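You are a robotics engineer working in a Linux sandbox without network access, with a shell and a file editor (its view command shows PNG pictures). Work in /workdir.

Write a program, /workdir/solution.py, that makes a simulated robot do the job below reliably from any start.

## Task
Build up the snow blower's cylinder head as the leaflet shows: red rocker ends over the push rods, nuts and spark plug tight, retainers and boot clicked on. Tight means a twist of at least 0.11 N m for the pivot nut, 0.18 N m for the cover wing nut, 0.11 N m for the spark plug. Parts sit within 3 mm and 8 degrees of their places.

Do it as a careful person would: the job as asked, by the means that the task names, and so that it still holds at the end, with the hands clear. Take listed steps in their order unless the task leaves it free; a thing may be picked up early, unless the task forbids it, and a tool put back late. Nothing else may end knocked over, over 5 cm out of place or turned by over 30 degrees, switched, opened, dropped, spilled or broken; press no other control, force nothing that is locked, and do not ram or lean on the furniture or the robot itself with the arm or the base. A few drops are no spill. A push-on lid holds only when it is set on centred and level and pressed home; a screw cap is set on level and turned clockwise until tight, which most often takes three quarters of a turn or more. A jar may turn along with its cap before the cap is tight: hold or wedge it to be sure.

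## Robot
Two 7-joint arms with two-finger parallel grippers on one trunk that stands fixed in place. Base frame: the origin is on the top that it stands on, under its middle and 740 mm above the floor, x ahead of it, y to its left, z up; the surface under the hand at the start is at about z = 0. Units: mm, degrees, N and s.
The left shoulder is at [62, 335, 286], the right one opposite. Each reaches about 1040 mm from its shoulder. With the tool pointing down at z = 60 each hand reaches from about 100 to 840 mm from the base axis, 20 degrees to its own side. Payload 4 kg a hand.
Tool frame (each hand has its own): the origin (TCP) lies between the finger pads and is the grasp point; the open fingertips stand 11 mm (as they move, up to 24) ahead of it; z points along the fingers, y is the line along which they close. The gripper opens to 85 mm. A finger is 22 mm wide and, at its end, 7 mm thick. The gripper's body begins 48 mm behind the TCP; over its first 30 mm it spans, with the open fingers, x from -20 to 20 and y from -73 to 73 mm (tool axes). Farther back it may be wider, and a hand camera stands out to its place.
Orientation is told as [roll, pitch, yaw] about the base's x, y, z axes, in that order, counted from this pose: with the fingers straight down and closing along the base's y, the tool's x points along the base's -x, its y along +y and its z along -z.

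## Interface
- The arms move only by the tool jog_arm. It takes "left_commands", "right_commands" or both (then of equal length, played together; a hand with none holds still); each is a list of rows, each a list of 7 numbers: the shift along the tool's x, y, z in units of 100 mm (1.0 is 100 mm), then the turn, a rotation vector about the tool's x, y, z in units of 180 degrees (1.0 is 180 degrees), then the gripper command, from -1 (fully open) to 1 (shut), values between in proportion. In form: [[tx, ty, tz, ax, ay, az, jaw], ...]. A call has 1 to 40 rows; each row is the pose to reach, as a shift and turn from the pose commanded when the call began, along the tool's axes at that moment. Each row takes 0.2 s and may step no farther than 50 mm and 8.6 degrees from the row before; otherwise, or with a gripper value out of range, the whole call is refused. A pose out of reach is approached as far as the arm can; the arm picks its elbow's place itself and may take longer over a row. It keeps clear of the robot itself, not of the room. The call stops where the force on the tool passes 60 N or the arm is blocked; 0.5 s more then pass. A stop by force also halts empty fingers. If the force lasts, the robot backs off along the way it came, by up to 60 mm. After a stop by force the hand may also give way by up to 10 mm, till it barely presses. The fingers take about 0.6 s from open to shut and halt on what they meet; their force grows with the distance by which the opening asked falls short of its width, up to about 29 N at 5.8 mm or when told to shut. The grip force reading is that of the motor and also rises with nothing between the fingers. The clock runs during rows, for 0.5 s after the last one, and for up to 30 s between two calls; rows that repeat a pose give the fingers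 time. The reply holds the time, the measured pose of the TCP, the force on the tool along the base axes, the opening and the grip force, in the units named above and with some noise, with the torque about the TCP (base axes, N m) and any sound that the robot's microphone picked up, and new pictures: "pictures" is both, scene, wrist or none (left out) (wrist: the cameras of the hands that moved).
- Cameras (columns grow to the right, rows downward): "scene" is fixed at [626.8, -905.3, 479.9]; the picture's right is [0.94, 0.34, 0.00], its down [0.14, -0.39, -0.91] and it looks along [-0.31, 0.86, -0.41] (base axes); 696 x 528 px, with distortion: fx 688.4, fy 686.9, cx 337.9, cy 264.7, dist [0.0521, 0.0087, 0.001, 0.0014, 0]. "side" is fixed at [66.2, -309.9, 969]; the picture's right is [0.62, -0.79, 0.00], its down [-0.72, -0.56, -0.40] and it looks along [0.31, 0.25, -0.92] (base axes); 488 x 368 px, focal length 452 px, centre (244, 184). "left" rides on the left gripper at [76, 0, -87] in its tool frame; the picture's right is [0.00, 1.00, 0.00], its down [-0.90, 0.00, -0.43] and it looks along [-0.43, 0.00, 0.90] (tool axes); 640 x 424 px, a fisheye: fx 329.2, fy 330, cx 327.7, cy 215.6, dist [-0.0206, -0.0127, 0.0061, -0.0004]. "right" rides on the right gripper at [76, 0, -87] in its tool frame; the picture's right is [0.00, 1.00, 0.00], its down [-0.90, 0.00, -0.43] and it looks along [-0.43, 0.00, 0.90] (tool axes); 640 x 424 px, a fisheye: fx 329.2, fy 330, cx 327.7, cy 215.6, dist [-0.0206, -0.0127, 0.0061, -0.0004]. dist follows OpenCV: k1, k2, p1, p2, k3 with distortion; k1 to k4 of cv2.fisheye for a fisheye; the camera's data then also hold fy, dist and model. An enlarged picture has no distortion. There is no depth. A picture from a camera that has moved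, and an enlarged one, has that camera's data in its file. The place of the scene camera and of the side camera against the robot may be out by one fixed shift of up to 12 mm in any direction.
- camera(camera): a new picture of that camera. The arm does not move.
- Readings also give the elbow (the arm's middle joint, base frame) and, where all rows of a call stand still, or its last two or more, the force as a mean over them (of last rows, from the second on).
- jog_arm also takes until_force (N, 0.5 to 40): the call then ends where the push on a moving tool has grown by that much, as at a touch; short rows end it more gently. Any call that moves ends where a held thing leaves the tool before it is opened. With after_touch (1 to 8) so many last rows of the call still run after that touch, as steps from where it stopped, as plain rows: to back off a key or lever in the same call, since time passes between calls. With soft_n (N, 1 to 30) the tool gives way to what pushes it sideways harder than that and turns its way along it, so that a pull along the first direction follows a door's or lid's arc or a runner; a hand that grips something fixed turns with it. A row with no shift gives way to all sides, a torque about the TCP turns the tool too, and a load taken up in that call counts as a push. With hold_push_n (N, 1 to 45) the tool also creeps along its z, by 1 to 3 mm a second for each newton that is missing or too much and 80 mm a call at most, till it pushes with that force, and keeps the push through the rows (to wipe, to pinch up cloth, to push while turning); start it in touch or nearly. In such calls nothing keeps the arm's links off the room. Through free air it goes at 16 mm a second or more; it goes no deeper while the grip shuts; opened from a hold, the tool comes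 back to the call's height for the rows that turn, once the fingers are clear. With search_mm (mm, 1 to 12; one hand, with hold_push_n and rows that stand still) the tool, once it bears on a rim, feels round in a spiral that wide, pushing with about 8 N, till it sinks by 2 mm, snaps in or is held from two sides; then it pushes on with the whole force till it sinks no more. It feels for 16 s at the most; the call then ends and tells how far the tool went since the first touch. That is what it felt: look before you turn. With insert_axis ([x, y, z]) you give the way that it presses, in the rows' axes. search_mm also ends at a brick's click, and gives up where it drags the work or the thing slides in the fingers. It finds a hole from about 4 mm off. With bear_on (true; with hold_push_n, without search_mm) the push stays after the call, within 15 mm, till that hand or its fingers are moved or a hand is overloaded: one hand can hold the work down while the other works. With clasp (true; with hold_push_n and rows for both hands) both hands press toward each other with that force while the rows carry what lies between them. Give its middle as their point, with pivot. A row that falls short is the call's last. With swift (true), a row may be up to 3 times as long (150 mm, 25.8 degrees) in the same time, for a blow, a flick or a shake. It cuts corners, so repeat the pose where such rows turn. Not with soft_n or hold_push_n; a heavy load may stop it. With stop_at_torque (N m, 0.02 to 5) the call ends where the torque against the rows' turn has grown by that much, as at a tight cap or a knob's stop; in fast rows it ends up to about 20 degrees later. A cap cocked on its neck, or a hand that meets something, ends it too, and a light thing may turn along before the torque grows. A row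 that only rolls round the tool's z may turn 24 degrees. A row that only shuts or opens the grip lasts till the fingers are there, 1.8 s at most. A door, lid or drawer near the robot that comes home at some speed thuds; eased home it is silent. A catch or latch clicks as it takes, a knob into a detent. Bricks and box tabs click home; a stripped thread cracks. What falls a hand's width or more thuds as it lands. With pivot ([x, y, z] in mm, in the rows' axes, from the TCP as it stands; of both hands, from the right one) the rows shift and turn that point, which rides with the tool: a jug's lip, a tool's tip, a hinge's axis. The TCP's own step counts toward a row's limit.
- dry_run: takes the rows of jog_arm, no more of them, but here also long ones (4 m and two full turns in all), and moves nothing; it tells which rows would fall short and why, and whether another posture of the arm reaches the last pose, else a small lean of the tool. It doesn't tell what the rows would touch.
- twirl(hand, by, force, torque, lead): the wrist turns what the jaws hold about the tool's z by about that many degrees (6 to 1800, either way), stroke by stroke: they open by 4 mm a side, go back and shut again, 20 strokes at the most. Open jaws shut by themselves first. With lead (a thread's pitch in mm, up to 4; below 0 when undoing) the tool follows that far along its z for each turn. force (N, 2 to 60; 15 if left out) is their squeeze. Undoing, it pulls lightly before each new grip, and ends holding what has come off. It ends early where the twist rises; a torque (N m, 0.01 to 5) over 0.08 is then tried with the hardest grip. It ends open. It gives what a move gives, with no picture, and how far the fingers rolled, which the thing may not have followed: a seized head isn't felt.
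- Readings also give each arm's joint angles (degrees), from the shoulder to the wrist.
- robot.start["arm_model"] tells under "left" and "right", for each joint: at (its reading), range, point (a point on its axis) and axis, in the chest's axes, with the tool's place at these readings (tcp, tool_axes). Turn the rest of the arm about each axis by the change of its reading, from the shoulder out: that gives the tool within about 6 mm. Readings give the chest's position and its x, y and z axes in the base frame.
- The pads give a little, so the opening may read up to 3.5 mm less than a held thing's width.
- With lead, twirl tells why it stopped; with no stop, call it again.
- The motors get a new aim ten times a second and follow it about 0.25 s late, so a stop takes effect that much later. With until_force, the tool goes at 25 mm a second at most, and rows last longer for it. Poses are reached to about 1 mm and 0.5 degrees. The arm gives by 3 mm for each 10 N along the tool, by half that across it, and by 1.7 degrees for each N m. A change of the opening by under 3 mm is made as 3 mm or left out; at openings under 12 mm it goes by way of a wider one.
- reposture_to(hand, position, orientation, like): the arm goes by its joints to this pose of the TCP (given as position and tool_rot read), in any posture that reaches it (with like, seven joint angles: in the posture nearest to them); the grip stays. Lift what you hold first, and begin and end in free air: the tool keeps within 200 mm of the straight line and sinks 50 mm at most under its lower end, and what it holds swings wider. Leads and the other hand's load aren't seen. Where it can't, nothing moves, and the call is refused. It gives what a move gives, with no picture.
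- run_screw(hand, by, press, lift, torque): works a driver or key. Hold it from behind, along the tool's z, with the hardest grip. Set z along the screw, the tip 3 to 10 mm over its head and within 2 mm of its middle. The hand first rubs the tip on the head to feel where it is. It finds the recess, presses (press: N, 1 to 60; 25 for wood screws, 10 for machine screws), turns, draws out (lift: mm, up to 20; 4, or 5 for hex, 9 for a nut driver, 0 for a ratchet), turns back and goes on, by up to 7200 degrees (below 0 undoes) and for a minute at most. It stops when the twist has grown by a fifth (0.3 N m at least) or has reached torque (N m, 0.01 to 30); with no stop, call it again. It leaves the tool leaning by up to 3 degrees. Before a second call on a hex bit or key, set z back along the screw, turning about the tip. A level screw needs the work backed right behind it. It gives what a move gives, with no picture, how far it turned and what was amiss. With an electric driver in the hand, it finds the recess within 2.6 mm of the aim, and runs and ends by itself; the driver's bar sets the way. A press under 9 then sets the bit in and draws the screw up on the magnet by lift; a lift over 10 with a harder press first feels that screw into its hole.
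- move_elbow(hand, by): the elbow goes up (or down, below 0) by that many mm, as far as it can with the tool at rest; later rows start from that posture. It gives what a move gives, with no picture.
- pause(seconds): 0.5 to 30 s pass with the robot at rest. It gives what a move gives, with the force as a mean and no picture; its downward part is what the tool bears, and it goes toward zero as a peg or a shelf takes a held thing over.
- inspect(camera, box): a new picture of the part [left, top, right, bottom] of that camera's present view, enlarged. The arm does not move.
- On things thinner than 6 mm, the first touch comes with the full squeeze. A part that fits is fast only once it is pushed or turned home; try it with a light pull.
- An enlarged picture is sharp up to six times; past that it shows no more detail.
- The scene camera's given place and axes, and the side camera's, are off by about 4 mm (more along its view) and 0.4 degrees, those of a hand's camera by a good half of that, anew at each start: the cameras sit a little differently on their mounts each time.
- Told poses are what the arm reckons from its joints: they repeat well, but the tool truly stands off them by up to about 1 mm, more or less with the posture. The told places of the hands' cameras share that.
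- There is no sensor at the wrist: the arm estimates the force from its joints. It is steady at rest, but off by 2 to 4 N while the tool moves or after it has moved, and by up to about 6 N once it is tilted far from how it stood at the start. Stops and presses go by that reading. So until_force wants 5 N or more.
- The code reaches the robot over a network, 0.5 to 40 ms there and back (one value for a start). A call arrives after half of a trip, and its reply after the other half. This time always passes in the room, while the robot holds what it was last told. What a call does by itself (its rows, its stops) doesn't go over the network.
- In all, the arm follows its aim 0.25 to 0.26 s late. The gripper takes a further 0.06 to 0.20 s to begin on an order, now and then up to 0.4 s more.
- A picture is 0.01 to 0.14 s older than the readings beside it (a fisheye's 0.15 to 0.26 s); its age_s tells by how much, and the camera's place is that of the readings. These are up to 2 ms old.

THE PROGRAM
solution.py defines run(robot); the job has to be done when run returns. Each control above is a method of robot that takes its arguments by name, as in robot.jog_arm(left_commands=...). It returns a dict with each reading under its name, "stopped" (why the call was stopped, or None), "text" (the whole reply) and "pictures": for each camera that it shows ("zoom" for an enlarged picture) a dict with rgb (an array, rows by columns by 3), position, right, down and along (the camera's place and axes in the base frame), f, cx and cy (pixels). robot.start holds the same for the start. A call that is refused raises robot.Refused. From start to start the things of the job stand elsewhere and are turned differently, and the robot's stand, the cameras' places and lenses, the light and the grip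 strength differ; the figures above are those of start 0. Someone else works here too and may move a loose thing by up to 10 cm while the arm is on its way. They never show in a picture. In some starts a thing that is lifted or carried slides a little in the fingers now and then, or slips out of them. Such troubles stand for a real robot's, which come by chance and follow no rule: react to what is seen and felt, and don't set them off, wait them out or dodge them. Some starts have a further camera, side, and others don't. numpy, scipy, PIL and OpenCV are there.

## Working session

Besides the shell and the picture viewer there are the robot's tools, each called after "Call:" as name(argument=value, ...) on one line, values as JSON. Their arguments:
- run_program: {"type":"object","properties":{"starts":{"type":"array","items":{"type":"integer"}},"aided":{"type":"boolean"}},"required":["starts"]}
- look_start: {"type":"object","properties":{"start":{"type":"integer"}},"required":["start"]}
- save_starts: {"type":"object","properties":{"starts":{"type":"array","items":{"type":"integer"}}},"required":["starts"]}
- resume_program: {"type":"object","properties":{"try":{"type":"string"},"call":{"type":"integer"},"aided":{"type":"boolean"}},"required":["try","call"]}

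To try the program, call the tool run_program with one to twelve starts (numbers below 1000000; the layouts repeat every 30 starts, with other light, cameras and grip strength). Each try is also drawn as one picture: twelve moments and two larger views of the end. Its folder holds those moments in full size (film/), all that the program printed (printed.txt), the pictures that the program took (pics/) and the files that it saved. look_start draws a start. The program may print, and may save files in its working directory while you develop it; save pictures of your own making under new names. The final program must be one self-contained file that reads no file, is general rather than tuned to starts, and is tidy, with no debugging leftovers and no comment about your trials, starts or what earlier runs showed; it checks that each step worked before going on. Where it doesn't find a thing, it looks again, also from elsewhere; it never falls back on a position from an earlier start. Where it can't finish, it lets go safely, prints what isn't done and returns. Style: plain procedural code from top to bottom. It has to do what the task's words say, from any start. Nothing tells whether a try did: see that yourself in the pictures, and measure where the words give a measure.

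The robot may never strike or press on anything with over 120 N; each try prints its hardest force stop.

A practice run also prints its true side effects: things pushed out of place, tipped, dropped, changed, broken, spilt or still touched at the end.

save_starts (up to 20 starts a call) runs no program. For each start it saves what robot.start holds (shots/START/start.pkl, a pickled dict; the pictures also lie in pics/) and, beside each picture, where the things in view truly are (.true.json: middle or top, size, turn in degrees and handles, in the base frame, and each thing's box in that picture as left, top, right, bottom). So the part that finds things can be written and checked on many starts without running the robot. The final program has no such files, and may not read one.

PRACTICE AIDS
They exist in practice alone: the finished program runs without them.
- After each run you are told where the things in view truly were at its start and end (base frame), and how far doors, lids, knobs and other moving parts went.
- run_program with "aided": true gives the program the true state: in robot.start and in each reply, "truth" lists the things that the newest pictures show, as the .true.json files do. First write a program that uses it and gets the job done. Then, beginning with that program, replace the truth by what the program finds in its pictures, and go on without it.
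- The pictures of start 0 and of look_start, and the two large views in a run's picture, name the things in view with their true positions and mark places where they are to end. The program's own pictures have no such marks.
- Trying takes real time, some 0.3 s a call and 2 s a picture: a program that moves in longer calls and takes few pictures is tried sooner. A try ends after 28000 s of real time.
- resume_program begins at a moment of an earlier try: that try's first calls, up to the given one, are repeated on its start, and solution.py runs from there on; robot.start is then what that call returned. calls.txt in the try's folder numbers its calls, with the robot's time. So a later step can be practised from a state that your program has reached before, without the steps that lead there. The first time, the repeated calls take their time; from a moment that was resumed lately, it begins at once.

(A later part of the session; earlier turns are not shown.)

```bash
cd /workdir && cat src/50_fitting.py src/55_finding.py
```

```text
# --------------------------------------------------------------------------------------
# Fitting a shape's edges to the edges in views
# --------------------------------------------------------------------------------------


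def outline(form, T, view, covers=()):
    """Indices of the shape's edge points that the view shows. Covers are (solids, pose) that may hide them."""
    eye = apply(inv(T), eye_of(view))
    first, second = [((eye - form["points"]) * form[side]).sum(axis=1) > 0 for side in ("n1", "n2")]
    shown = np.flatnonzero((first != second) | (first & form["sharp"]))
    at = pixels(view, apply(T, form["points"][shown]))
    shown = shown[((at > 3) & (at < np.array(view["rgb"].shape[1::-1]) - 4)).all(axis=1)]
    for solids, place in [(form["solids"], T), *covers]:
        to_cover = inv(place)
        shown = shown[~hidden_by(solids, apply(to_cover @ T, form["points"][shown]), apply(to_cover, eye_of(view)))]
    return shown


def edge_evidence(form, T, view, reach, covers=()):
    """For each shown edge point, the strength and offset of the picture's edges across it."""
    shown = outline(form, T, view, covers)
    points = apply(T, form["points"][shown])
    at = pixels(view, points)
    along = unit(pixels(view, points + 0.01 * form["along"][shown] @ T[:3, :3].T) - at)
    across = along[:, ::-1] * (-1, 1)
    steps = np.arange(-reach - 2, reach + 3)
    profile = np.zeros((len(shown), len(steps), 3), np.float32)
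    for aside in (-2, 0, 2) if len(shown) else ():
        probes = (at + aside * along)[:, None] + steps[:, None] * across[:, None]
        profile += cv2.remap(view["smooth"], probes.astype(np.float32), None, cv2.INTER_LINEAR,
                             borderMode=cv2.BORDER_REPLICATE) / 3
    slope = np.linalg.norm(profile[:, 2:] - profile[:, :-2], axis=2) / (profile.mean(axis=(1, 2))[:, None] + 20)
    before, here, after = slope[:, :-2], slope[:, 1:-1], slope[:, 2:]
    return {"points": points, "across": across, "weight": form["weight"][shown], "shown": shown,
            "strength": np.where((here > before) & (here >= after), here ** 2 / (here ** 2 + 0.12 ** 2), 0),
            "offset": steps[2:-2] + np.clip(0.5 * (before - after) / np.minimum(before - 2 * here + after, -1e-9), -0.5, 0.5)}


def edge_motion(view, evidence):
    """How the edge points move across their edges per mm that they move in the camera's axes, and their places."""
    local = apply(inv(view["pose"]), evidence["points"])
    across = evidence["across"]
    return np.c_[across, -(across * local[:, :2]).sum(axis=1) / local[:, 2]] * view["f"] / local[:, 2:], local


def pose_slopes(view, evidence, origin):
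    slopes = edge_motion(view, evidence)[0] @ view["pose"][:3, :3].T
    return np.c_[slopes, np.radians(np.cross(evidence["points"] - origin, slopes))]


def camera_slopes(view, evidence):
    slopes, local = edge_motion(view, evidence)
    return np.c_[-slopes, -np.radians(np.cross(local, slopes))]


def settle(slopes, evidence, reach, firmness, pull):
    """The step that lays the edge points on the picture's edges, with the prior (firmness, pull)."""
    strength, offset, weight = [np.concatenate([e[key] for e in evidence]) for key in ("strength", "offset", "weight")]
    step = np.zeros(slopes.shape[1])
    for width in np.geomspace(reach / 2, max(0.8, reach / 8), 8):
        match = strength * np.exp(-0.5 * ((offset - (slopes @ step)[:, None]) / width) ** 2)
        total = match.sum(axis=1) + 1e-9
        trust = 0.2 * weight * total / (total + 0.25) / width ** 2
        step = np.linalg.solve(slopes.T @ (slopes * trust[:, None]) + firmness,
                               slopes.T @ (trust * (match * offset).sum(axis=1) / total) + firmness @ pull)
    return step


def firmness_of(spread, axes=np.eye(3)):
    """The prior for a pose that may be off by this spread of shift and turn along the axes."""
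    both = np.kron(np.eye(2), axes[:3, :3])
    return both @ np.diag(np.array(spread, float) ** -2) @ both.T


def refine(form, T, views, firmness, reaches=(16, 8, 4), covers=(), guess=None):
    """Moves the pose until the shape's edges lie on the edges in the views."""
    guess = T if guess is None else guess
    for reach in reaches:
        evidence = [edge_evidence(form, T, view, reach, covers) for view in views]
        slopes = np.concatenate([pose_slopes(view, e, T[:3, 3]) for view, e in zip(views, evidence)])
        T = nudged(T, settle(slopes, evidence, reach, firmness, step_between(T, guess)))
    return T


def edge_match(form, T, views, covers=(), width=1.5):
    """The share of the shape's shown edges that the views confirm."""
    confirmed = total = 0
    for view in views:
        e = edge_evidence(form, T, view, int(3 * width), covers)
        confirmed += e["weight"] @ (e["strength"] * np.exp(-0.5 * (e["offset"] / width) ** 2)).max(axis=1)
        total += e["weight"].sum()
    return float(confirmed / (total + 3))


def calibrate(hand, T, views, covers=()):
    """Finds the error of the hand camera's mount from views of the head. Gives the head's pose."""
    guess, slack = T, np.zeros((len(views), 6))
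    firmness = np.diag(np.r_[10, 10, 0.3, 0.06, 0.06, 5, 1.8, 1.8, 3.5, 0.2, 0.2, 0.2,
                             np.tile([0.25] * 3 + [0.04] * 3, len(views))] ** -2)
    for reach in (16, 10, 6, 4, 4):
        posed = [aligned(view, extra) for view, extra in zip(views, slack)]
        evidence = [edge_evidence(SHAPES["head"], T, view, reach, covers) for view in posed]
        rows = []
        for i, (view, e) in enumerate(zip(posed, evidence)):
            own = camera_slopes(view, e)
            rows.append(np.c_[pose_slopes(view, e, T[:3, 3]), own, np.kron(np.eye(len(views))[i], own)])
        step = settle(np.concatenate(rows), evidence, reach, firmness,
                      np.r_[step_between(T, guess), -state["mount"][hand], -slack.ravel()])
        T = nudged(T, step[:6])
        state["mount"][hand] = state["mount"][hand] + step[6:12]
        slack += step[12:].reshape(-1, 6)
    state["slack"] = slack
    return T


# --------------------------------------------------------------------------------------
# Finding parts by their colours and silhouettes
# --------------------------------------------------------------------------------------

WOODEN = ("small board", "large board")


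def soft_step(x):
    return 0.5 + 0.5 * np.tanh(x)


def balanced(view, gain):
    """Brightness, redness and yellowness of each pixel once the camera's colour cast is taken out."""
    red, green, blue = np.log(view["smooth"] * np.float32(gain) + 3).transpose(2, 0, 1)
    return np.exp(green), 100 * (red - green), 100 * (green - blue)


def colour_maps(view):
    """How well each pixel goes with each colour of the parts, from 0 to 1."""
    if "maps" not in view:
        light, redness, yellowness = balanced(view, state["gain"][view["hand"]])
        grey = soft_step((31 - redness - yellowness) / 9)
        gold = soft_step((yellowness - 0.5 * redness - 50) / 8) * soft_step((light - 40) / 12) * soft_step((60 - redness) / 8)
        orange = soft_step((redness - 0.6 * yellowness - 19) / 4) * soft_step((light * np.exp(redness / 100) - 70) / 15)
        view["maps"] = {"dark": np.maximum(grey * soft_step((125 - light) / 35), 0.7 * soft_step((24 - light) / 6)),
                        "steel": (0.5 + 0.5 * grey * np.tanh((light - 50) / 20)) * (1 - gold),
                        "white": np.sqrt(grey) * soft_step((light - 110) / 30), "gold": gold, "orange": orange,
                        "red": orange * soft_step((redness - yellowness - 45) / 15),
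                        "wood": 1 - np.maximum(grey, np.maximum(gold, orange))}
    return view["maps"]


def paint(canvas, points, value):
    if len(points) > 2:
        cv2.fillConvexPoly(canvas, cv2.convexHull(np.int32(np.clip(points, -3e4, 3e4) * 8 + 0.5)), value, shift=3)


def silhouette(view, solids, T, canvas=None):
    canvas = np.zeros(view["rgb"].shape[:2], np.uint8) if canvas is None else canvas
    for body in solids:
        points = apply(T, body["corners"])
        if apply(inv(view["pose"]), points)[:, 2].min() < 20:
            points = apply(T, np.linspace(body["edges"][:, 0], body["edges"][:, 1], 30).reshape(-1, 3))
            points = points[apply(inv(view["pose"]), points)[:, 2] > 20]
        paint(canvas, pixels(view, points), 1)
    return canvas


def unclaimed(view, but=()):
    """The pixels that neither the fingers nor any known thing account for."""
    canvas = silhouette(view, finger_solids(view["gap"], view["gap"]), view["tool"])
    for name, thing in things.items():
        if name not in but and name not in WOODEN:
            silhouette(view, SHAPES[thing["kind"]]["solids"], thing["pose"], canvas)
    return 1 - cv2.dilate(canvas, np.ones((5, 5), np.uint8)).astype(np.float32)


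def sampled(picture, view, points):
    return cv2.remap(picture, pixels(view, points).astype(np.float32), None, cv2.INTER_LINEAR)


def find_sites(views, masks, centre, radius):
    """Places round the centre where something unknown lies, as (middle, half width)."""
    steps = np.arange(-radius, radius + 1, 2.0)
    ground = np.dstack([*np.meshgrid(centre[0] + steps, centre[1] + steps), np.zeros((len(steps),) * 2)])
    found = np.zeros(ground.shape[:2], bool)
    for height in (5, 17):
        seen = sum(sampled(mask, view, ground + Z * height) for view, mask in zip(views, masks))
        foreign = sum(sampled((1 - colour_maps(view)["wood"]) * mask, view, ground + Z * height)
                      for view, mask in zip(views, masks))
        found |= foreign > 0.55 * seen + 0.15
    found = cv2.morphologyEx(found.astype(np.uint8), cv2.MORPH_CLOSE, np.ones((3, 3), np.uint8))
    stats = cv2.connectedComponentsWithStats(found)[2][1:]
    return [(ground[y, x] + (w - 1, h - 1, 12), float(max(w, h)))
            for x, y, w, h, area in sorted(stats, key=lambda row: -row[4]) if area >= 22 and max(w, h) < 110]


def attitudes(kind):
    """The ways in which a part of this kind may be turned."""
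    ups, yaw_step, yaw_span = RESTS[kind]
    round_part = kind in ("spring", "retainer", "nut", "rod", "boot", "plug")
    return np.array([turn(Z * yaw) @ turn_between(unit(up), Z) for up in ups
                     for yaw in range(0, 1 if round_part and abs(up[2]) > 0.99 else yaw_span, yaw_step)])


def leaning(tilts, azimuths=(0,)):
    return [turn(Z * azimuth) @ turn(Y * tilt) @ Z for tilt in tilts for azimuth in (azimuths if tilt % 180 else (0,))]


RESTS = {"spring": (leaning((0, 30, 60, 90)), 20, 360), "retainer": (leaning((0, 25, 45, 65, 90)), 20, 360),
         "nut": (leaning((0, 30, 60, 90)), 20, 360), "rod": (leaning((0, 78, 90)), 6, 360),
         "boot": (leaning((0, 70, 90, 110, 180)), 12, 360), "plug": (leaning((0, 64, 77, 90, 103, 116)), 10, 360),
         "rocker": ([turn(Y * roll) @ turn(X * pitch) @ Z for roll in (0, 90, 180, 270) for pitch in (-16, 0, 16)]
                    + leaning((35,), (0, 180)), 10, 360),
         "wing nut": (leaning((0, 25, 50, 80, 110, 145, 180), range(0, 180, 45)), 20, 360),
         "cover": (leaning((0,)), 6, 180)}


def silhouette_search(kind, site, views, masks, levels=(0, 6, 12)):
    """The poses at the site at which the part's silhouette goes best with the views, with their scores."""
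    form, turns, (middle, extent) = SHAPES[kind], attitudes(kind), site
    scale = max(1.2, form["radius"] / 18)
    half, spread = int(form["radius"] / scale) + 4, max(8.0, extent - form["radius"] / 2)
    colours = sorted({body["colour"] for body in form["solids"]})
    lifts = -(form["corners"] @ turns[:, 2].T).min(axis=0)
    steps = np.arange(-spread, spread + 0.1, max(scale, spread / 14))
    grid = np.stack(np.meshgrid(steps, steps, np.array(levels, float)), axis=-1).reshape(-1, 3)
    places = middle * (1, 1, 0) + grid + lifts[:, None, None] * Z
    centre = places.mean(axis=(0, 1))
    total = np.zeros(places.shape[:2])
    for view, mask in zip(views, masks):
        sight = unit(centre - eye_of(view))
        axes = turn_between(Z, sight)[:, :2]
        distance = norm(centre - eye_of(view))

        def flattened(points):
            return points @ axes / scale / (1 + points @ sight / distance)[..., None]

        offsets = flattened(places - centre)
        wide = int(np.abs(offsets).max()) + 1
        lattice = np.arange(-wide - half, wide + half + 1) * scale
        plane = centre + np.dstack(np.meshgrid(lattice, lattice)) @ axes.T
        crop = np.stack([sampled((2 * colour_maps(view)[colour] - 1) * mask, view, plane) for colour in colours + ["wood"]])
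        patches = np.lib.stride_tricks.sliding_window_view(crop, (len(crop), 2 * half + 1, 2 * half + 1))
        templates = np.zeros((len(turns), *patches.shape[-3:]), np.float32)
        for template, R in zip(templates, turns):
            labels = np.zeros(template.shape[1:], np.uint8)
            for body in sorted(form["solids"], key=lambda body: -body["middle"] @ R.T @ sight):
                paint(labels, 0.94 * flattened(body["corners"] @ R.T) + half, 1 + colours.index(body["colour"]))
            template[:-1] = (labels == np.arange(1, len(crop))[:, None, None]) * (0.6 / np.count_nonzero(labels))
            rim = (cv2.dilate(labels, np.ones((5, 5), np.uint8)) > 0) & (labels == 0)
            template[-1] = rim * (0.4 / rim.sum())
        scores = templates.reshape(len(turns), -1) @ patches.reshape((2 * wide + 1) ** 2, -1).T
        total += np.take_along_axis(scores, (np.round(offsets) + wide).astype(int) @ (1, 2 * wide + 1), axis=1) / len(views)
    return [(total[i].max(), pose(turns[i], places[i, total[i].argmax()])) for i in np.argsort(-total.max(axis=1))]


def silhouette_match(kind, T, views, masks):
    """How well the colours in and round the part's silhouette go with it, from -1 to 1."""
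    sums, weights = np.zeros(2), np.zeros(2)
    for view, mask in zip(views, masks):
        maps = colour_maps(view)
        solids = sorted(SHAPES[kind]["solids"], key=lambda body: -norm(apply(T, body["middle"]) - eye_of(view)))
        labels = np.zeros(mask.shape, np.uint8)
        for i, body in enumerate(solids):
            paint(labels, pixels(view, apply(T, body["corners"])), i + 1)
        per_mm = view["f"] / norm(T[:3, 3] - eye_of(view))
        rim = (cv2.dilate(labels, np.ones((int(3 * per_mm) * 2 + 1,) * 2, np.uint8)) > 0) & (labels == 0)
        for part, region, colour in [(0, labels == i + 1, body["colour"]) for i, body in enumerate(solids)] + [(1, rim, "wood")]:
            sums[part] += (2 * maps[colour][region] - 1) @ mask[region] / per_mm ** 2
            weights[part] += (0.15 + 0.85 * mask[region]).sum() / per_mm ** 2
    return float(sums / (weights + 5) @ (0.6, 0.4))


def same_attitude(kind, A, B):
    if kind in ("rocker", "wing nut", "cover"):
        twins = (B,) if kind == "rocker" else (B, B @ upright(0, 0, 0, 180))
        return min(norm(step_between(A, twin)[3:]) for twin in twins) < 24
    apart = angle(A[:3, 2], B[:3, 2])
    return (apart if kind in ("boot", "plug") else min(apart, 180 - apart)) < 24


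def covers_in(views, but=()):
    return [(SHAPES[thing["kind"]]["solids"], thing["pose"]) for name, thing in things.items()
            if name not in but and thing["kind"] in ("head", "cover", "trunk", "leaflet")]


def lowest(kind, T):
    return float(apply(T, SHAPES[kind]["corners"])[:, 2].min())


def laid_flat(kind, T):
    """The nearest pose in which the part rests flat on the bench or a board, if there is one close by."""
    up = T[2, :3]
    rests = {"rocker": (Z, X, -X), "plug": (Z,), "wing nut": (Z, -Z), "cover": (Z,)}.get(kind, (Z, -Z, unit(up * (1, 1, 0))))
    rest = max(rests, key=lambda rest: rest @ up)
    if angle(rest, up) > 16:
        return None
    flat = pose(T[:3, :3] @ turn_between(rest, up), T[:3, 3])
    level = min((0, 11.8), key=lambda level: abs(level - lowest(kind, flat)))
    return shifted(flat, Z * (level - lowest(kind, flat))) if abs(level - lowest(kind, flat)) < 6.5 else None


def fitted(kind, T, views, masks, covers):
    """The pose refined on the edges, and how sure it is that the part lies there, from about 0 to 1."""
    form = SHAPES[kind]
    per_mm = min(view["f"] / norm(T[:3, 3] - eye_of(view)) for view in views)
    reaches = [max(3, int(mm * per_mm)) for mm in ((12, 6, 3, 2) if kind == "cover" else (4, 2, 0.8))]
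    poses = [(0, refine(form, T, views, firmness_of((4, 4, 4, 12, 12, 12)), reaches, covers))]
    for flat in filter(lambda flat: flat is not None, (laid_flat(kind, T), laid_flat(kind, poses[0][1]))):
        poses.append((0.05, refine(form, flat, views, firmness_of((4, 4, 0.4, 0.1, 0.1, 12)), reaches, covers)))
    return max([(0.5 * silhouette_match(kind, T, views, masks) + 0.6 * edge_match(form, T, views, covers, max(1.0, 0.25 * per_mm))
                 + bonus + 0.05 * min(0.0, lowest(kind, T) + 1.5), T) for bonus, T in poses], key=lambda fit: fit[0])


def identify(site, kinds, views, masks, but=(), tries=4):
    """For each likely kind, the best fit at the site as (sureness, kind, pose)."""
    probes = (site[0] + np.array([(0, 0, 0), (9, 0, 0), (-9, 0, 0), (0, 9, 0), (0, -9, 0)]))[None]
    clear = [i for i, (view, mask) in enumerate(zip(views, masks)) if sampled(mask, view, probes).mean() > 0.5]
    if not clear:
        return []
    views, masks = [views[i] for i in clear], [masks[i] for i in clear]
    ranked = {kind: silhouette_search(kind, site, views, masks) for kind in kinds
              if SHAPES[kind]["radius"] < 2.3 * site[1] + 8 and (kind == "cover" or site[1] < 75 or "cover" not in kinds)}
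    least = max([0.1] + [poses[0][0] - 0.25 for poses in ranked.values()])
    results = []
    for kind, poses in ranked.items():
        starts = []
        for score, T in poses:
            if score > least and len(starts) < tries and not any(same_attitude(kind, T, start) for start in starts):
                starts.append(T)
        starts += [T for score, T in poses if score > least and T[2, 2] > 0.999 and not any(T is start for start in starts)][:1]
        if kind == "plug":
            starts = [T @ upright(0, 0, 0, spin) for T in starts[:2] for spin in (0, 20, 40)]
        if kind in ("nut", "boot"):
            starts += [T @ pose(turn(X * 180)) for T in starts]
        fits = [fitted(kind, T, views, masks, covers_in(views, but)) for T in starts]
        if fits:
            sureness, T = max(fits, key=lambda fit: fit[0])
            results.append((sureness, kind, T))
    return sorted(results, key=lambda result: -result[0])
```

```bash
cd /workdir && cat src/60_planning.py; cat dev/rec.py dev/collect.py dev/off.py dev/t_plan.py dev/t_close.py tmp/mont.py
```

```text
# --------------------------------------------------------------------------------------
# Planning a move: a grasp, and where the part goes with it (to its seat, or down again on the bench)
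# --------------------------------------------------------------------------------------

ROUND = ("spring", "retainer", "rod", "nut", "plug", "boot")
REVERSIBLE = ("spring", "retainer", "rod", "nut")

# Where the pads may bear: the closing axis (None: any across z), the width, the two ends of the
# line of contact, and whether the part can be fitted in that grip.
GRIPS = {
    "spring": [(None, 20, -10 * Z, 10 * Z, True), (Z, 22, -8 * X, 8 * X, False), (Z, 22, -8 * Y, 8 * Y, False)],
    "retainer": [(None, 22, -3.5 * Z, 3.5 * Z, True), (Z, 8, -9 * X, 9 * X, False), (Z, 8, -9 * Y, 9 * Y, False)],
    "rod": [(None, 6, 12 * Z, 31 * Z, True)],
    "rocker": [(X, 12, (0, 19, -2.5), (0, 35, -2.5), True), (X, 10, (0, -19, -3.5), (0, -35, -4.5), True),
               (X, 13.7, (0, -11, -1), (0, 11, -1), False), (Z, 11, (0, -11, -1), (0, 11, -1), False),
               (Y, 72, (-4.5, 0, -4.2), (4.5, 0, -4.2), False)],
    "nut": [(None, 16.6, -6 * Z, 6 * Z, True), (Z, 13, -7 * X, 7 * X, False), (Z, 13, -7 * Y, 7 * Y, False)],
    "plug": [(None, 12, -3 * Z, 20 * Z, True)],
    "cover": [(None, 29.6, 28 * Z, 39 * Z, True)],
    "wing nut": [(Y, 16, -8.5 * Z, 0.5 * Z, True), (X, 37.4, 1 * Z, 8 * Z, True)],
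    "boot": [(None, 20, -8 * Z, 16 * Z, True)],
}
LEAN = {"retainer": 35, "nut": 24, "spring": 14, "rocker": 20, "wing nut": 10}   # a part rights itself from this lean
FIT_TILT = {"rod": 50}     # how far the tool may stand off the part's axis while the part is fitted
PAD_PLACES = np.array([(across, depth) for across in (0, -4, 4, -8, 8) for depth in (-6, -3, -1.5, 0, 1.5, 3, 5, 8)])


def closing_axes(axis, P):
    """The directions in the part's frame along which the fingers might close."""
    if axis is not None:
        return [axis, -axis]
    level = np.cross(P[2, :3], Z)
    level = unit(level) if norm(level) > 0.15 else X
    return [turn(Z * azimuth) @ level for azimuth in range(0, 360, 15)]


def grasps(kind, P):
    """Grasps of a part at the pose P, the firmest first. Their pose is the tool's, in the part's frame."""
    found = []
    for axis, width, one_end, other_end, fits in GRIPS[kind]:
        line = np.linspace(one_end, other_end, 21)
        tips = np.array([(x, y * (width / 2 + 13), fingertip(width)) for x in (-11, 11) for y in (-1, 1)])
        for y in closing_axes(axis, P):
            if abs(y @ P[2, :3]) > 0.72:
                continue
            down = -Z if abs(y[2]) < 0.5 else unit(y * (y @ P[2, :3]) - P[2, :3])
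            for swing in np.arange(-180, 180, 7.5):
                z = turn(y * swing) @ down
                tilt = angle(z, -P[2, :3])
                if tilt > 57:
                    continue
                R = np.column_stack([np.cross(y, z), y, z])
                middles = np.c_[PAD_PLACES[:, 0], 0 * PAD_PLACES[:, 0], fingertip(width) - PAD_PLACES[:, 1]]
                on_pad = middles[:, None] + (line - line[10]) @ R
                covered = ((np.abs(on_pad[..., 0]) < 10.5) & (on_pad[..., 2] < fingertip(width) - 0.8)).mean(axis=1)
                length = covered * norm(line[-1] - line[0])
                origins = line[10] - middles @ R.T
                low = apply(P, origins)[:, 2] + (tips @ R.T @ P[2, :3]).min()
                for i in np.flatnonzero((length > 3.9) & (low > 0.9)):
                    merit = (min(length[i], 11) * 0.5 + 2 * covered[i] - 0.2 * abs(PAD_PLACES[i, 0]) - (tilt / 30) ** 2
                             - 4 * abs(y @ P[2, :3]) - 0.05 * abs(PAD_PLACES[i, 1] - 3))
                    found.append({"pose": pose(R, origins[i]), "width": width, "fits": fits, "merit": merit,
                                  "family": (width, *np.round(R, 2).ravel())})
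    return sorted(found, key=lambda grasp: -grasp["merit"])


def access(hand, T, width, cloud, sideways=True):
    """How the hand gets to the pose T from above: the room there, the fingers' opening and the poses on the way down."""
    near = cloud[np.linalg.norm(cloud - T[:3, 3], axis=1) < 125]
    room, opening = max([(min(finger_clearance(T, width, opening, near), 4) + 0.1 * (opening - width), opening)
                         for opening in (min(OPEN, width + 12), width + 7)])
    room -= 0.1 * (opening - width)
    if room < 0.8 or palm_clearance(T, cloud) < 6:
        return None
    for back in (0, 50, 110) if sideways and T[2, 2] > -0.98 else (0,):
        raised = shifted(T, Z * 12)
        turn_up = shifted(raised, -T[:3, 2] * back)
        way = straight(T, raised, 6) + straight(raised, turn_up, 17)
        way += straight(turn_up, shifted(turn_up, Z * max(20, CRUISE - turn_up[2, 3])), 20)
        if all(finger_clearance(A, width, opening, cloud) > min(room - 0.3, 3) and palm_clearance(A, cloud) > 6
               and reach_margin(hand, A) > -2 for A in way):
            return {"room": room, "opening": opening,
                    "way": [shifted(turn_up, Z * max(0, 33 - back)), raised, T]}
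    return None


def within_reach(hand, T):
    return reach_margin(hand, T) > 3 and arm_clearance(hand, T) > 0


def seat_for(hand, name, grasp, seats):
    """The best way to bring the part to one of its seats in this grasp."""
    kind = things[name]["kind"]
    flip = pose(turn(X * 180)) if kind in REVERSIBLE and grasp["pose"][2, 2] > 0 else np.eye(4)
    if not grasp["fits"] or angle((flip @ grasp["pose"])[:3, 2], -Z) > FIT_TILT.get(kind, 0) + grasp.get("slack", 0.5):
        return None
    cloud = obstacles([name], seats[0][:3, 3], 260)
    options = []
    for seat in seats:
        T = seat @ flip @ grasp["pose"]
        if within_reach(hand, T) and finger_clearance(T, grasp["width"], grasp["width"] + 7, cloud) > 0.8:
            options.append((min(finger_clearance(T, grasp["width"], grasp["width"] + 12, cloud), 5)
                            + min(reach_margin(hand, T), 25) / 8 - abs(roll_of(hand, T)) / 90, seat @ flip, T))
    for _, seat, T in sorted(options, key=lambda option: -option[0]):
        entry = access(hand, T, grasp["width"], cloud, sideways=False)
        if entry:
            return {**entry, "pose": seat, "seated": True}
    return None


def free_spots(name):
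    """Open, level places on the bench or the boards where the part can be set down, the best first."""
    grid = apply(state["bench"], [(x, y, 0) for x in range(-130, 620, 20) for y in range(-190, 130, 20)])
    cloud = obstacles([name])
    level, room = np.zeros(len(grid)), cKDTree(cloud[cloud[:, 2] > 14, :2]).query(grid[:, :2])[0]
    for board in WOODEN:
        beyond = np.abs(apply(inv(things[board]["pose"]), grid)[:, :2]) - SHAPES[board]["corners"][:, :2].max(axis=0)
        level[beyond.max(axis=1) < 0] = 11.8
        room = np.minimum(room, np.where(beyond.max(axis=1) < 0, -2.2 * beyond.max(axis=1), beyond.max(axis=1) + 5))
    low_parts = [thing["pose"][:2, 3] for other_name, thing in things.items() if other_name != name]
    room = np.minimum(room, cKDTree(low_parts).query(grid[:, :2])[0] - 10)
    grid[:, 2] = level
    tall = cKDTree(cloud[cloud[:, 2] > 85, :2]).query(grid[:, :2])[0]
    merit = (np.minimum(room, 65) + np.minimum(tall, 170) / 4
             - np.linalg.norm(grid - things[name]["pose"][:3, 3], axis=1) / 15)
    spots = []
    for i in np.argsort(-merit):
        if room[i] > max(34, SHAPES[things[name]["kind"]]["radius"] + 8) and all(norm(grid[i] - spot) > 70 for spot in spots):
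            spots.append(grid[i])
    return spots[:7]


def rests_for(kind, grasp, upright_only):
    """Poses over the origin in which the part can be let go from this grasp, each with the pose it then settles in."""
    y, z = grasp["pose"][:3, 1], grasp["pose"][:3, 2]
    ups = [Z, -Z] if kind in REVERSIBLE else [Z]
    if not upright_only:
        ups += {"rocker": [X, -X], "wing nut": [Y, -Y], "cover": []}.get(
            kind, [unit(-z * (1, 1, 0))] if abs(z[2]) < 0.99 else [])
    rests = []
    for up in ups:
        if kind == "rod" and abs(up[2]) > 0.5 or angle(up, -z) > 57 + LEAN.get(kind, 0):
            continue
        lean = min(LEAN.get(kind, 0), max(0, angle(up, -z) - 30))
        held, settled = [pose(turn_between(u, Z)) for u in (turn(unit(np.cross(up, -z)) * lean) @ up, up)]
        held, settled = [shifted(P, -Z * lowest(kind, P)) for P in (held, settled)]
        low = apply(held @ grasp["pose"], finger_hull(grasp["width"], grasp["width"] + 7)["corners"])[:, 2].min()
        if 1.3 - low < (2.5 if kind in LEAN else 0.3):
            rests.append((shifted(held, Z * max(0, 1.3 - low)), settled))
    return rests


def rest_for(hand, name, grasp, seats, moves, memo):
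    """A way to set the part down from this grasp, so that this many more moves bring it to its seat."""
    kind = things[name]["kind"]
    for held, settled in rests_for(kind, grasp, moves == 1 and kind != "rod"):
        for number, spot in enumerate(memo["spots"]):
            places = [upright(*spot, yaw) for yaw in range(0, 360, 20)]
            places = [place for place in places if within_reach(hand, place @ held @ grasp["pose"])]
            for place in sorted(places, key=lambda place: -min(reach_margin(hand, place @ held @ grasp["pose"]), 25)
                                + abs(roll_of(hand, place @ held @ grasp["pose"])) / 10):
                P = place @ settled
                key = (number, moves, *np.round(P[:3, 2] * 2), *np.round(P[:3, 1] * 2 * (kind not in ROUND)))
                entry = memo.get(key, True) and access(hand, place @ held @ grasp["pose"], grasp["width"],
                                                       obstacles([name], spot))
                if entry and key not in memo:
                    memo[key] = any(move_by(either, name, P, seats, moves, memo, 1) for either in (hand, other(hand)))
                if entry and memo[key]:
                    return {**entry, "pose": place @ held, "settled": P, "seated": False}
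    return None


def move_by(hand, name, P, seats, moves, memo, choices=6):
    """The first of this many moves that bring the part from the pose P to its seat."""
    kind = things[name]["kind"]
    cloud = obstacles([name], P[:3, 3])
    own = SHAPES[kind]["cloud"]
    best, tried = None, {}
    for grasp in grasps(kind, P):
        G, width = grasp["pose"], grasp["width"]
        if best and (grasp["merit"] + 4 < best["merit"] or choices == 0):
            break
        off_axis = angle(G[:3, 2], -Z)
        off_axis = min(off_axis, 180 - off_axis) if kind in REVERSIBLE else off_axis
        if moves == 1 and (not grasp["fits"] or off_axis > FIT_TILT.get(kind, 0) + 0.5) or tried.get(grasp["family"], 0) > 3:
            continue
        if moves > 1 and not rests_for(kind, grasp, moves == 2 and kind != "rod"):
            continue
        if grasp["family"] not in tried:
            tried[grasp["family"]] = 0 if within_reach(hand, P @ G) and palm_clearance(P @ G, cloud) > 0 else 9
        pick = tried[grasp["family"]] < 9 and access(hand, P @ G, width, cloud)
        if not pick or hull_distance(finger_hull(pick["opening"], pick["opening"]), apply(inv(G), own)) < 1.5:
            continue
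        merit = grasp["merit"] + min(pick["room"], 3.5) - abs(roll_of(hand, P @ G)) / 150
        if best and merit <= best["merit"]:
            continue
        place = seat_for(hand, name, grasp, seats) if moves == 1 else rest_for(hand, name, grasp, seats, moves - 1, memo)
        tried[grasp["family"]] += 1
        if place:
            best, choices = {"hand": hand, "grasp": grasp, "pick": pick, "place": place, "merit": merit, "moves": moves}, choices - 1
    return best


def plan_move(name, seats, hands):
    memo = {"spots": free_spots(name)}
    for moves in (1, 2, 3):
        for hand in hands:
            plan = move_by(hand, name, things[name]["pose"], seats, moves, memo)
            if plan:
                return plan
    return None


# Each step of the job: the part's kind, and its middle's place on the head once it is fitted.
STEPS = ([("spring", (x, VALVE_Y, DECK + 11)) for x in VALVES_X] + [("retainer", (x, VALVE_Y, DECK + 26)) for x in VALVES_X]
         + [("rod", (x, ROD_Y, 54)) for x in VALVES_X] + [("rocker", (x, 0, SEAT + 6.5)) for x in VALVES_X]
         + [("nut", (x, 0, SEAT + 17.5)) for x in VALVES_X]
         + [("plug", (*PLUG_HOLE, BOSS_TOP + 16.8)), ("cover", (*CENTRE_STUD, DECK + 39.3)),
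            ("wing nut", (*CENTRE_STUD, DECK + 78.6 + 9.1)), ("boot", (*PLUG_HOLE, 90))])


def seats_of(kind, place):
    lift = 9 if kind in ("nut", "wing nut", "plug") else 0
    yaws = {"rocker": (0,), "cover": (0, 180)}.get(kind, range(0, 360, 15))
    return [things["head"]["pose"] @ upright(place[0], place[1], place[2] + lift, yaw) for yaw in yaws]


# ---- development only
import pickle, time
DBG={'n':0,'t0':time.time(),'tag':''}
_make_view=make_view
def make_view(picture,hand,tool,gap):
    v=_make_view(picture,hand,tool,gap); DBG['n']+=1; v['id']=DBG['n']
    name='v%03d'%DBG['n']; cv2.imwrite(name+'.png',picture['rgb'][:,:,::-1])
    pickle.dump(dict(pic={k:x for k,x in picture.items() if k!='rgb'},hand=hand,tool=tool,gap=gap,tag=DBG['tag'],mount=dict(state['mount']),clock=state['reading'].get('clock'),
        things={k:{a:b for a,b in t.items() if a!='views'} for k,t in things.items()},bench=state.get('bench'),truth=state['reading'].get('truth')),open(name+'.pkl','wb'))
    return v
LOG=open('log.txt','w',buffering=1)
def log(*a): print(*a,file=LOG)
np.set_printoptions(precision=2,suppress=True,linewidth=220)
_control=control
def control(name,**kw):
    DBG['calls']=DBG.get('calls',0)+1
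    try: r=_control(name,**kw)
    except Exception as e:
        log('#%d'%DBG['calls'],name,'REFUSED',e); raise
    h=kw.get('hand') or kw.get('camera') or ('left' if 'left_commands' in kw else 'right')
    ex=[l for l in r['text'].split('\n') if not l.startswith(('clock','left_','right_','chest ','stops so far','hardest press')) and 'times; it has' not in l and 'joints allow a turn' not in l]
    opt={k:(len(v) if k.endswith('commands') else v) for k,v in kw.items() if k not in('hand','camera','box')}
    if name=='inspect': log('#%d'%DBG['calls'],'inspect -> v%03d'%(DBG['n']+1),DBG['tag'])
    elif h+'_position' in r: log('#%d'%DBG['calls'],name,h,opt,'t',r['clock'],'p',r[h+'_position'],'r',r[h+'_tool_rot'],'F',r[h+'_contact_force'],'T',r[h+'_torque'],'g',r[h+'_finger_gap'],r[h+'_grasp_force'],'q',[round(x) for x in r[h+'_joint angles']],ex or '')
    else: log('#%d'%DBG['calls'],name,ex)
    return r
KIND={'valve spring':'spring','spring retainer':'retainer','push rod':'rod','rocker arm':'rocker','pivot nut':'nut','valve cover':'cover','cover wing nut':'wing nut','spark plug':'plug','plug boot':'boot'}
def world_from_truth(truth):
    rods=sorted([np.array(t['centre']) for t in truth if t['name']=='push rod'],key=lambda p:-p[1]); u=unit((rods[1]-rods[0])*[1,1,0]); s=np.cross(Z,u)
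    B=pose(np.column_stack([u,s,Z]),(rods[0]+rods[1])/2*[1,1,0]-60*s); state['bench']=B
    things['small board']=dict(kind='small board',pose=B); things['large board']=dict(kind='large board',pose=shifted(B,480*u))
    things['leaflet']=dict(kind='leaflet',pose=shifted(B,390*u+120*s))
    for t in truth:
        if t['name']=='cylinder head': things['head']=dict(kind='head',pose=upright(*t['centre'][:2],0,t['yaw']))
        if t['name'] in KIND:
            k=KIND[t['name']]; n=k+(' 2' if k+' 1' in things else ' 1'); things[n]=dict(kind=k,pose=upright(*t['centre'],t['yaw']),tilt=t['tilt'])
def run(robot):
    begin(robot); h='right'
    DBG['tag']='lookout'
    y=min(-250,tool_pose('left')[1,3]-300)
    R=turn(Z*215)@turn(Y*-6)@np.diag([-1.,1,-1]); T=pose(R,(330,y,490))
    follow(h,sweep(h,state['aim'][h],T)+[T]*2)
    for P in ((230,50,0),(380,-190,0),(500,-420,0)): snap(h,np.array(P,float),420)
    r=control('camera',camera='right'); pickle.dump(dict(pic=r['pictures']['right'],tool=tool_pose(h)),open('fish.pkl','wb'))
    truth=TRUTH
    th=min(truth.values(),key=lambda T:sum(min(norm(np.array(a['centre'])-b['centre']) for b in T) for a in robot.start['truth']))
    world_from_truth(th); pickle.dump(th,open('truth.pkl','wb'))
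    park('right')
    T=state['aim']['left']; s=apply(inv(state['bench']),T[:3,3])[1]
    glide('left',shifted(T,-state['bench'][:3,1]*max(0,s-120)))
    H=things['head']['pose'][:3,3]+60*Z
    for h in HANDS:
      try:
        activate(h); DBG['tag']='calib'
        C=viewpoints(h,H,280,(-10,0,14,28),['head']); log(len(C))
        for T in sorted(pick_viewpoints(h,H,C,4,40),key=lambda T:roll_of(h,T)): look_from(h,T,H,115)
        for z in (['small board'] if h=='left' else ['small board','large board']):
            DBG['tag']='zone '+z; P=things[z]['pose'][:3,3]+10*Z
            C=viewpoints(h,P,430,(0,14,28,40),['cover 1']); log(len(C))
            for T in pick_viewpoints(h,P,C,2 if z=='small board' else 3,25): look_from(h,T,P,215)
        for n,t in sorted(things.items(),key=lambda a:a[1]['pose'][1,3]*(-1 if h=='right' else 1)):
            P=t['pose'][:3,3]
            if 'tilt' not in t or t.get('done'): continue
            if h=='left' and (norm((P-shoulder('right'))[:2])>330 or P[0]>300): continue
            DBG['tag']='close '+n
            C=viewpoints(h,P,260 if t['kind']=='cover' else 190,(-12,0,14,28),[n]); log(n,len(C))
            try:
                for T in pick_viewpoints(h,P,C,2,35): look_from(h,T,P,{'cover':90,'rocker':50,'plug':45,'rod':45}.get(t['kind'],35))
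                t['done']=len(C)>1
            except Trouble as e: log('TROUBLE',e); print(e)
      except Trouble as e: log('TROUBLE2',e); print(e)
    print('real',round(time.time()-DBG['t0']),'cpu',round(time.process_time()),'views',DBG['n'],[n for n,t in things.items() if 'tilt' in t and not t.get('done')])
"""offline: the solution's code with recorded views"""
import sys,glob,pickle,os,time; sys.path.insert(0,'/workdir/tmp')
from mont import mont
for _f in sorted(glob.glob('/workdir/src/*.py')): exec(compile(open(_f).read(),_f,'exec'))
np.set_printoptions(precision=2,suppress=True,linewidth=200)
RUNS=sorted(glob.glob('/workdir/runs/008_*'),key=lambda r:int(r.split('start')[1]))
def metas(run):
    out=[]
    for f in sorted(glob.glob(run+'/v*.pkl')):
        d=pickle.load(open(f,'rb')); d['file']=f[:-4]; out.append(d)
    return out
def reset(): state['mount']={h:np.zeros(6) for h in HANDS}
reset()
def loadview(d):
    if isinstance(d,str): d={**pickle.load(open(d+'.pkl','rb')),'file':d}
    v=make_view({**d['pic'],'rgb':cv2.imread(d['file']+'.png')[:,:,::-1].copy()},d['hand'],d['tool'],d['gap']); v['file']=d['file']; v['tag']=d['tag']; return v
def overlay(items,v,k=1,covers=(),crop=None):
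    im=cv2.resize(v['rgb'][:,:,::-1],None,fx=k,fy=k,interpolation=cv2.INTER_CUBIC)
    for j,(sh,T) in enumerate(items):
        if isinstance(sh,str): sh=SHAPES[sh]
        for p in pixels(v,apply(T,sh['points'][outline(sh,T,v,covers)])): cv2.circle(im,tuple(np.round(((p+.5)*k-.5)*8).astype(int).tolist()),7,(0,255,0),-1,cv2.LINE_AA,3)
    if crop: m=im.shape[0]//2; c=int(m*crop); im=im[m-c:m+c,im.shape[1]//2-c:im.shape[1]//2+c]
    return im

KIND={'valve spring':'spring','spring retainer':'retainer','push rod':'rod','rocker arm':'rocker','pivot nut':'nut','valve cover':'cover','cover wing nut':'wing nut','spark plug':'plug','plug boot':'boot'}
def col(v,P):
    uv=pixels(v,P).round().astype(int); ok=((uv>0)&(uv<np.array(v['rgb'].shape[1::-1])-1)).all(1); return v['smooth'][uv[ok,1],uv[ok,0]]
def setup(r):
    cal=pickle.load(open('/workdir/dev/cal.pkl','rb')); M=metas(r); th=[d for d in M if d['tag']=='calib'][0]['things']
    things.clear(); things.update({k:dict(t) for k,t in th.items() if 'tilt' not in t}); state['gain']={}
    things['head']['pose']=cal[r,'right'][1]
    g=np.array([(x,y,0) for x in np.linspace(-1,1,30) for y in np.linspace(-1,1,30)])
    for h in HANDS:
        state['mount'][h]=cal[r,h][0]
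        c=np.concatenate([col(loadview(d),apply(cal[r,h][1],g*[80,55,0]+[0,0,52])) for d in M if d['hand']==h and d['tag']=='calib']); c=c[c.max(1)<240]
        state['gain'][h]=155/np.median(c,0)
    return M,{k:t for k,t in th.items() if 'tilt' in t}
from off import *
out={**pickle.load(open('close0.pkl','rb')),**pickle.load(open('close1.pkl','rb'))}
def fake(r):
    M,parts=setup(r); d=M[-1]; state['bench']=d['bench']; state['held']={h:None for h in HANDS}
    for n,t in parts.items(): things[n]=dict(kind=t['kind'],pose=out[r,n][1] if (r,n) in out else t['pose'])
    from truth import truth
    for t in truth(int(r.split('start')[1])):
        if t['name']=='parts board' and t['size'][0]==220: things['large board']['pose']=upright(*t['centre'][:2],0,t['yaw'])
        if t['name']=='leaflet': things['leaflet']['pose']=upright(*t['centre'][:2],0,t['yaw'])@pose(None,(0,-96,0))
    if not any(t['name']=='leaflet' for t in truth(int(r.split('start')[1]))): things['leaflet']['pose']=state['bench']@pose(None,(390,160,0))
    state['reading']={h+'_elbow':shoulder(h)+421*Z for h in HANDS}; state['aim']={h:rolled(h,shoulder(h)+500*state['bench'][:3,0]+610*Z,state['bench'][:3,0],0) for h in HANDS}
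os.chdir('/workdir')
for r in RUNS[int(sys.argv[1])::2]:
    fake(r); line=''; cnt={}
    for kind,place in STEPS:
        cnt[kind]=cnt.get(kind,0)+1; n='%s %d'%(kind,cnt[kind]); t0=time.time(); hands=['right','left']; s=''
        for k in range(4):
            p=plan_move(n,seats_of(kind,place),hands)
            if not p: s+='NONE'; break
            s+='%s%d/%.0f'%(p['hand'][0],angle((things[n]['pose']@p['grasp']['pose'])[:3,2],-Z),p['pick']['room'])+('' if p['place']['seated'] else '>')
            if p['place']['seated']: break
            things[n]['pose']=p['place']['settled']; hands=[p['hand'],other(p['hand'])]
        things[n]['pose']=things['head']['pose']@pose(None,place)
        line+=' %s %s%s;'%(n[:3],s,' (%.0fs)'%(time.time()-t0) if time.time()-t0>4 else '')
    print(r[-3:],line,flush=True)
from off import *
out={}; DZ=[]; runs=RUNS[int(sys.argv[1])::2]
for r in runs:
    M,parts=setup(r); line=''
    for n,t in parts.items():
        V=[loadview(d) for d in M if d['tag']=='close '+n][-2:]; k=t['kind']
        if len(V)<2: continue
        if k!='cover' and 'cover 1' in parts and (r,'cover 1') in out: things['cover 1']=dict(kind='cover',pose=out[r,'cover 1'][1])
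        K=[unclaimed(v) for v in V]; t0=time.time()
        if k=='rod': s,T=fitted(k,pose(None,t['pose'][:3,3]),V,K,[])
        else:
            R=identify((t['pose'][:3,3]*[1,1,0]+[2,-2,12],SHAPES[k]['radius']/2+8),[k],V,K)
            if not R: line+=' %s NONE;'%n; continue
            s,_,T=R[0]
        if t['tilt']==0 and k in('retainer','rocker','wing nut','rod'): DZ.append((V[0]['hand']=='right',refine(SHAPES[k],T,V,firmness_of([3,3,3,.1,.1,3]),(8,4))[2,3]-T[2,3]))
        out[r,n]=(s,T,[v['file'] for v in V]); e=norm(T[:3,3]-t['pose'][:3,3]); a=angle(T[:3,2],Z)
        da=abs(a-t['tilt']) if k in('boot','plug','rocker','wing nut','cover','nut') else min(abs(a-t['tilt']),abs(180-a-t['tilt']))
        line+=' %s %.2f%s;'%(n[:3],s,' !e%s tilt %.0f/%d'%((T[:3,3]-t['pose'][:3,3]).round(1),a,t['tilt']) if e>2 or da>5 else '')
    print(r[-3:],line,flush=True)
pickle.dump(out,open('close%s.pkl'%sys.argv[1],'wb'))
DZ=np.array(DZ); print([(DZ[DZ[:,0]==h,1].mean().round(2),DZ[DZ[:,0]==h,1].std().round(2)) for h in(0,1)])
import sys, cv2, numpy as np
def mont(files, out, cols=3, scale=1.0, labels=None):
    ims=[cv2.imread(f) if isinstance(f,str) else f for f in files]
    ims=[cv2.resize(i,None,fx=scale,fy=scale,interpolation=cv2.INTER_AREA if scale<1 else cv2.INTER_CUBIC) if scale!=1 else i.copy() for i in ims]
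    h=max(i.shape[0] for i in ims); w=max(i.shape[1] for i in ims)
    rows=(len(ims)+cols-1)//cols
    M=np.zeros((rows*h,cols*w,3),np.uint8)
    for k,i in enumerate(ims):
        if labels: cv2.putText(i,str(labels[k]),(4,16),0,0.55,(0,0,0),3); cv2.putText(i,str(labels[k]),(4,16),0,0.55,(0,255,255),1)
        M[(k//cols)*h:(k//cols)*h+i.shape[0],(k%cols)*w:(k%cols)*w+i.shape[1]]=i
    cv2.imwrite(out,M)
if __name__=='__main__':
    import os
    mont(sys.argv[4:],sys.argv[1],int(sys.argv[2]),float(sys.argv[3]),[os.path.basename(f)[:-4] for f in sys.argv[4:]])
```

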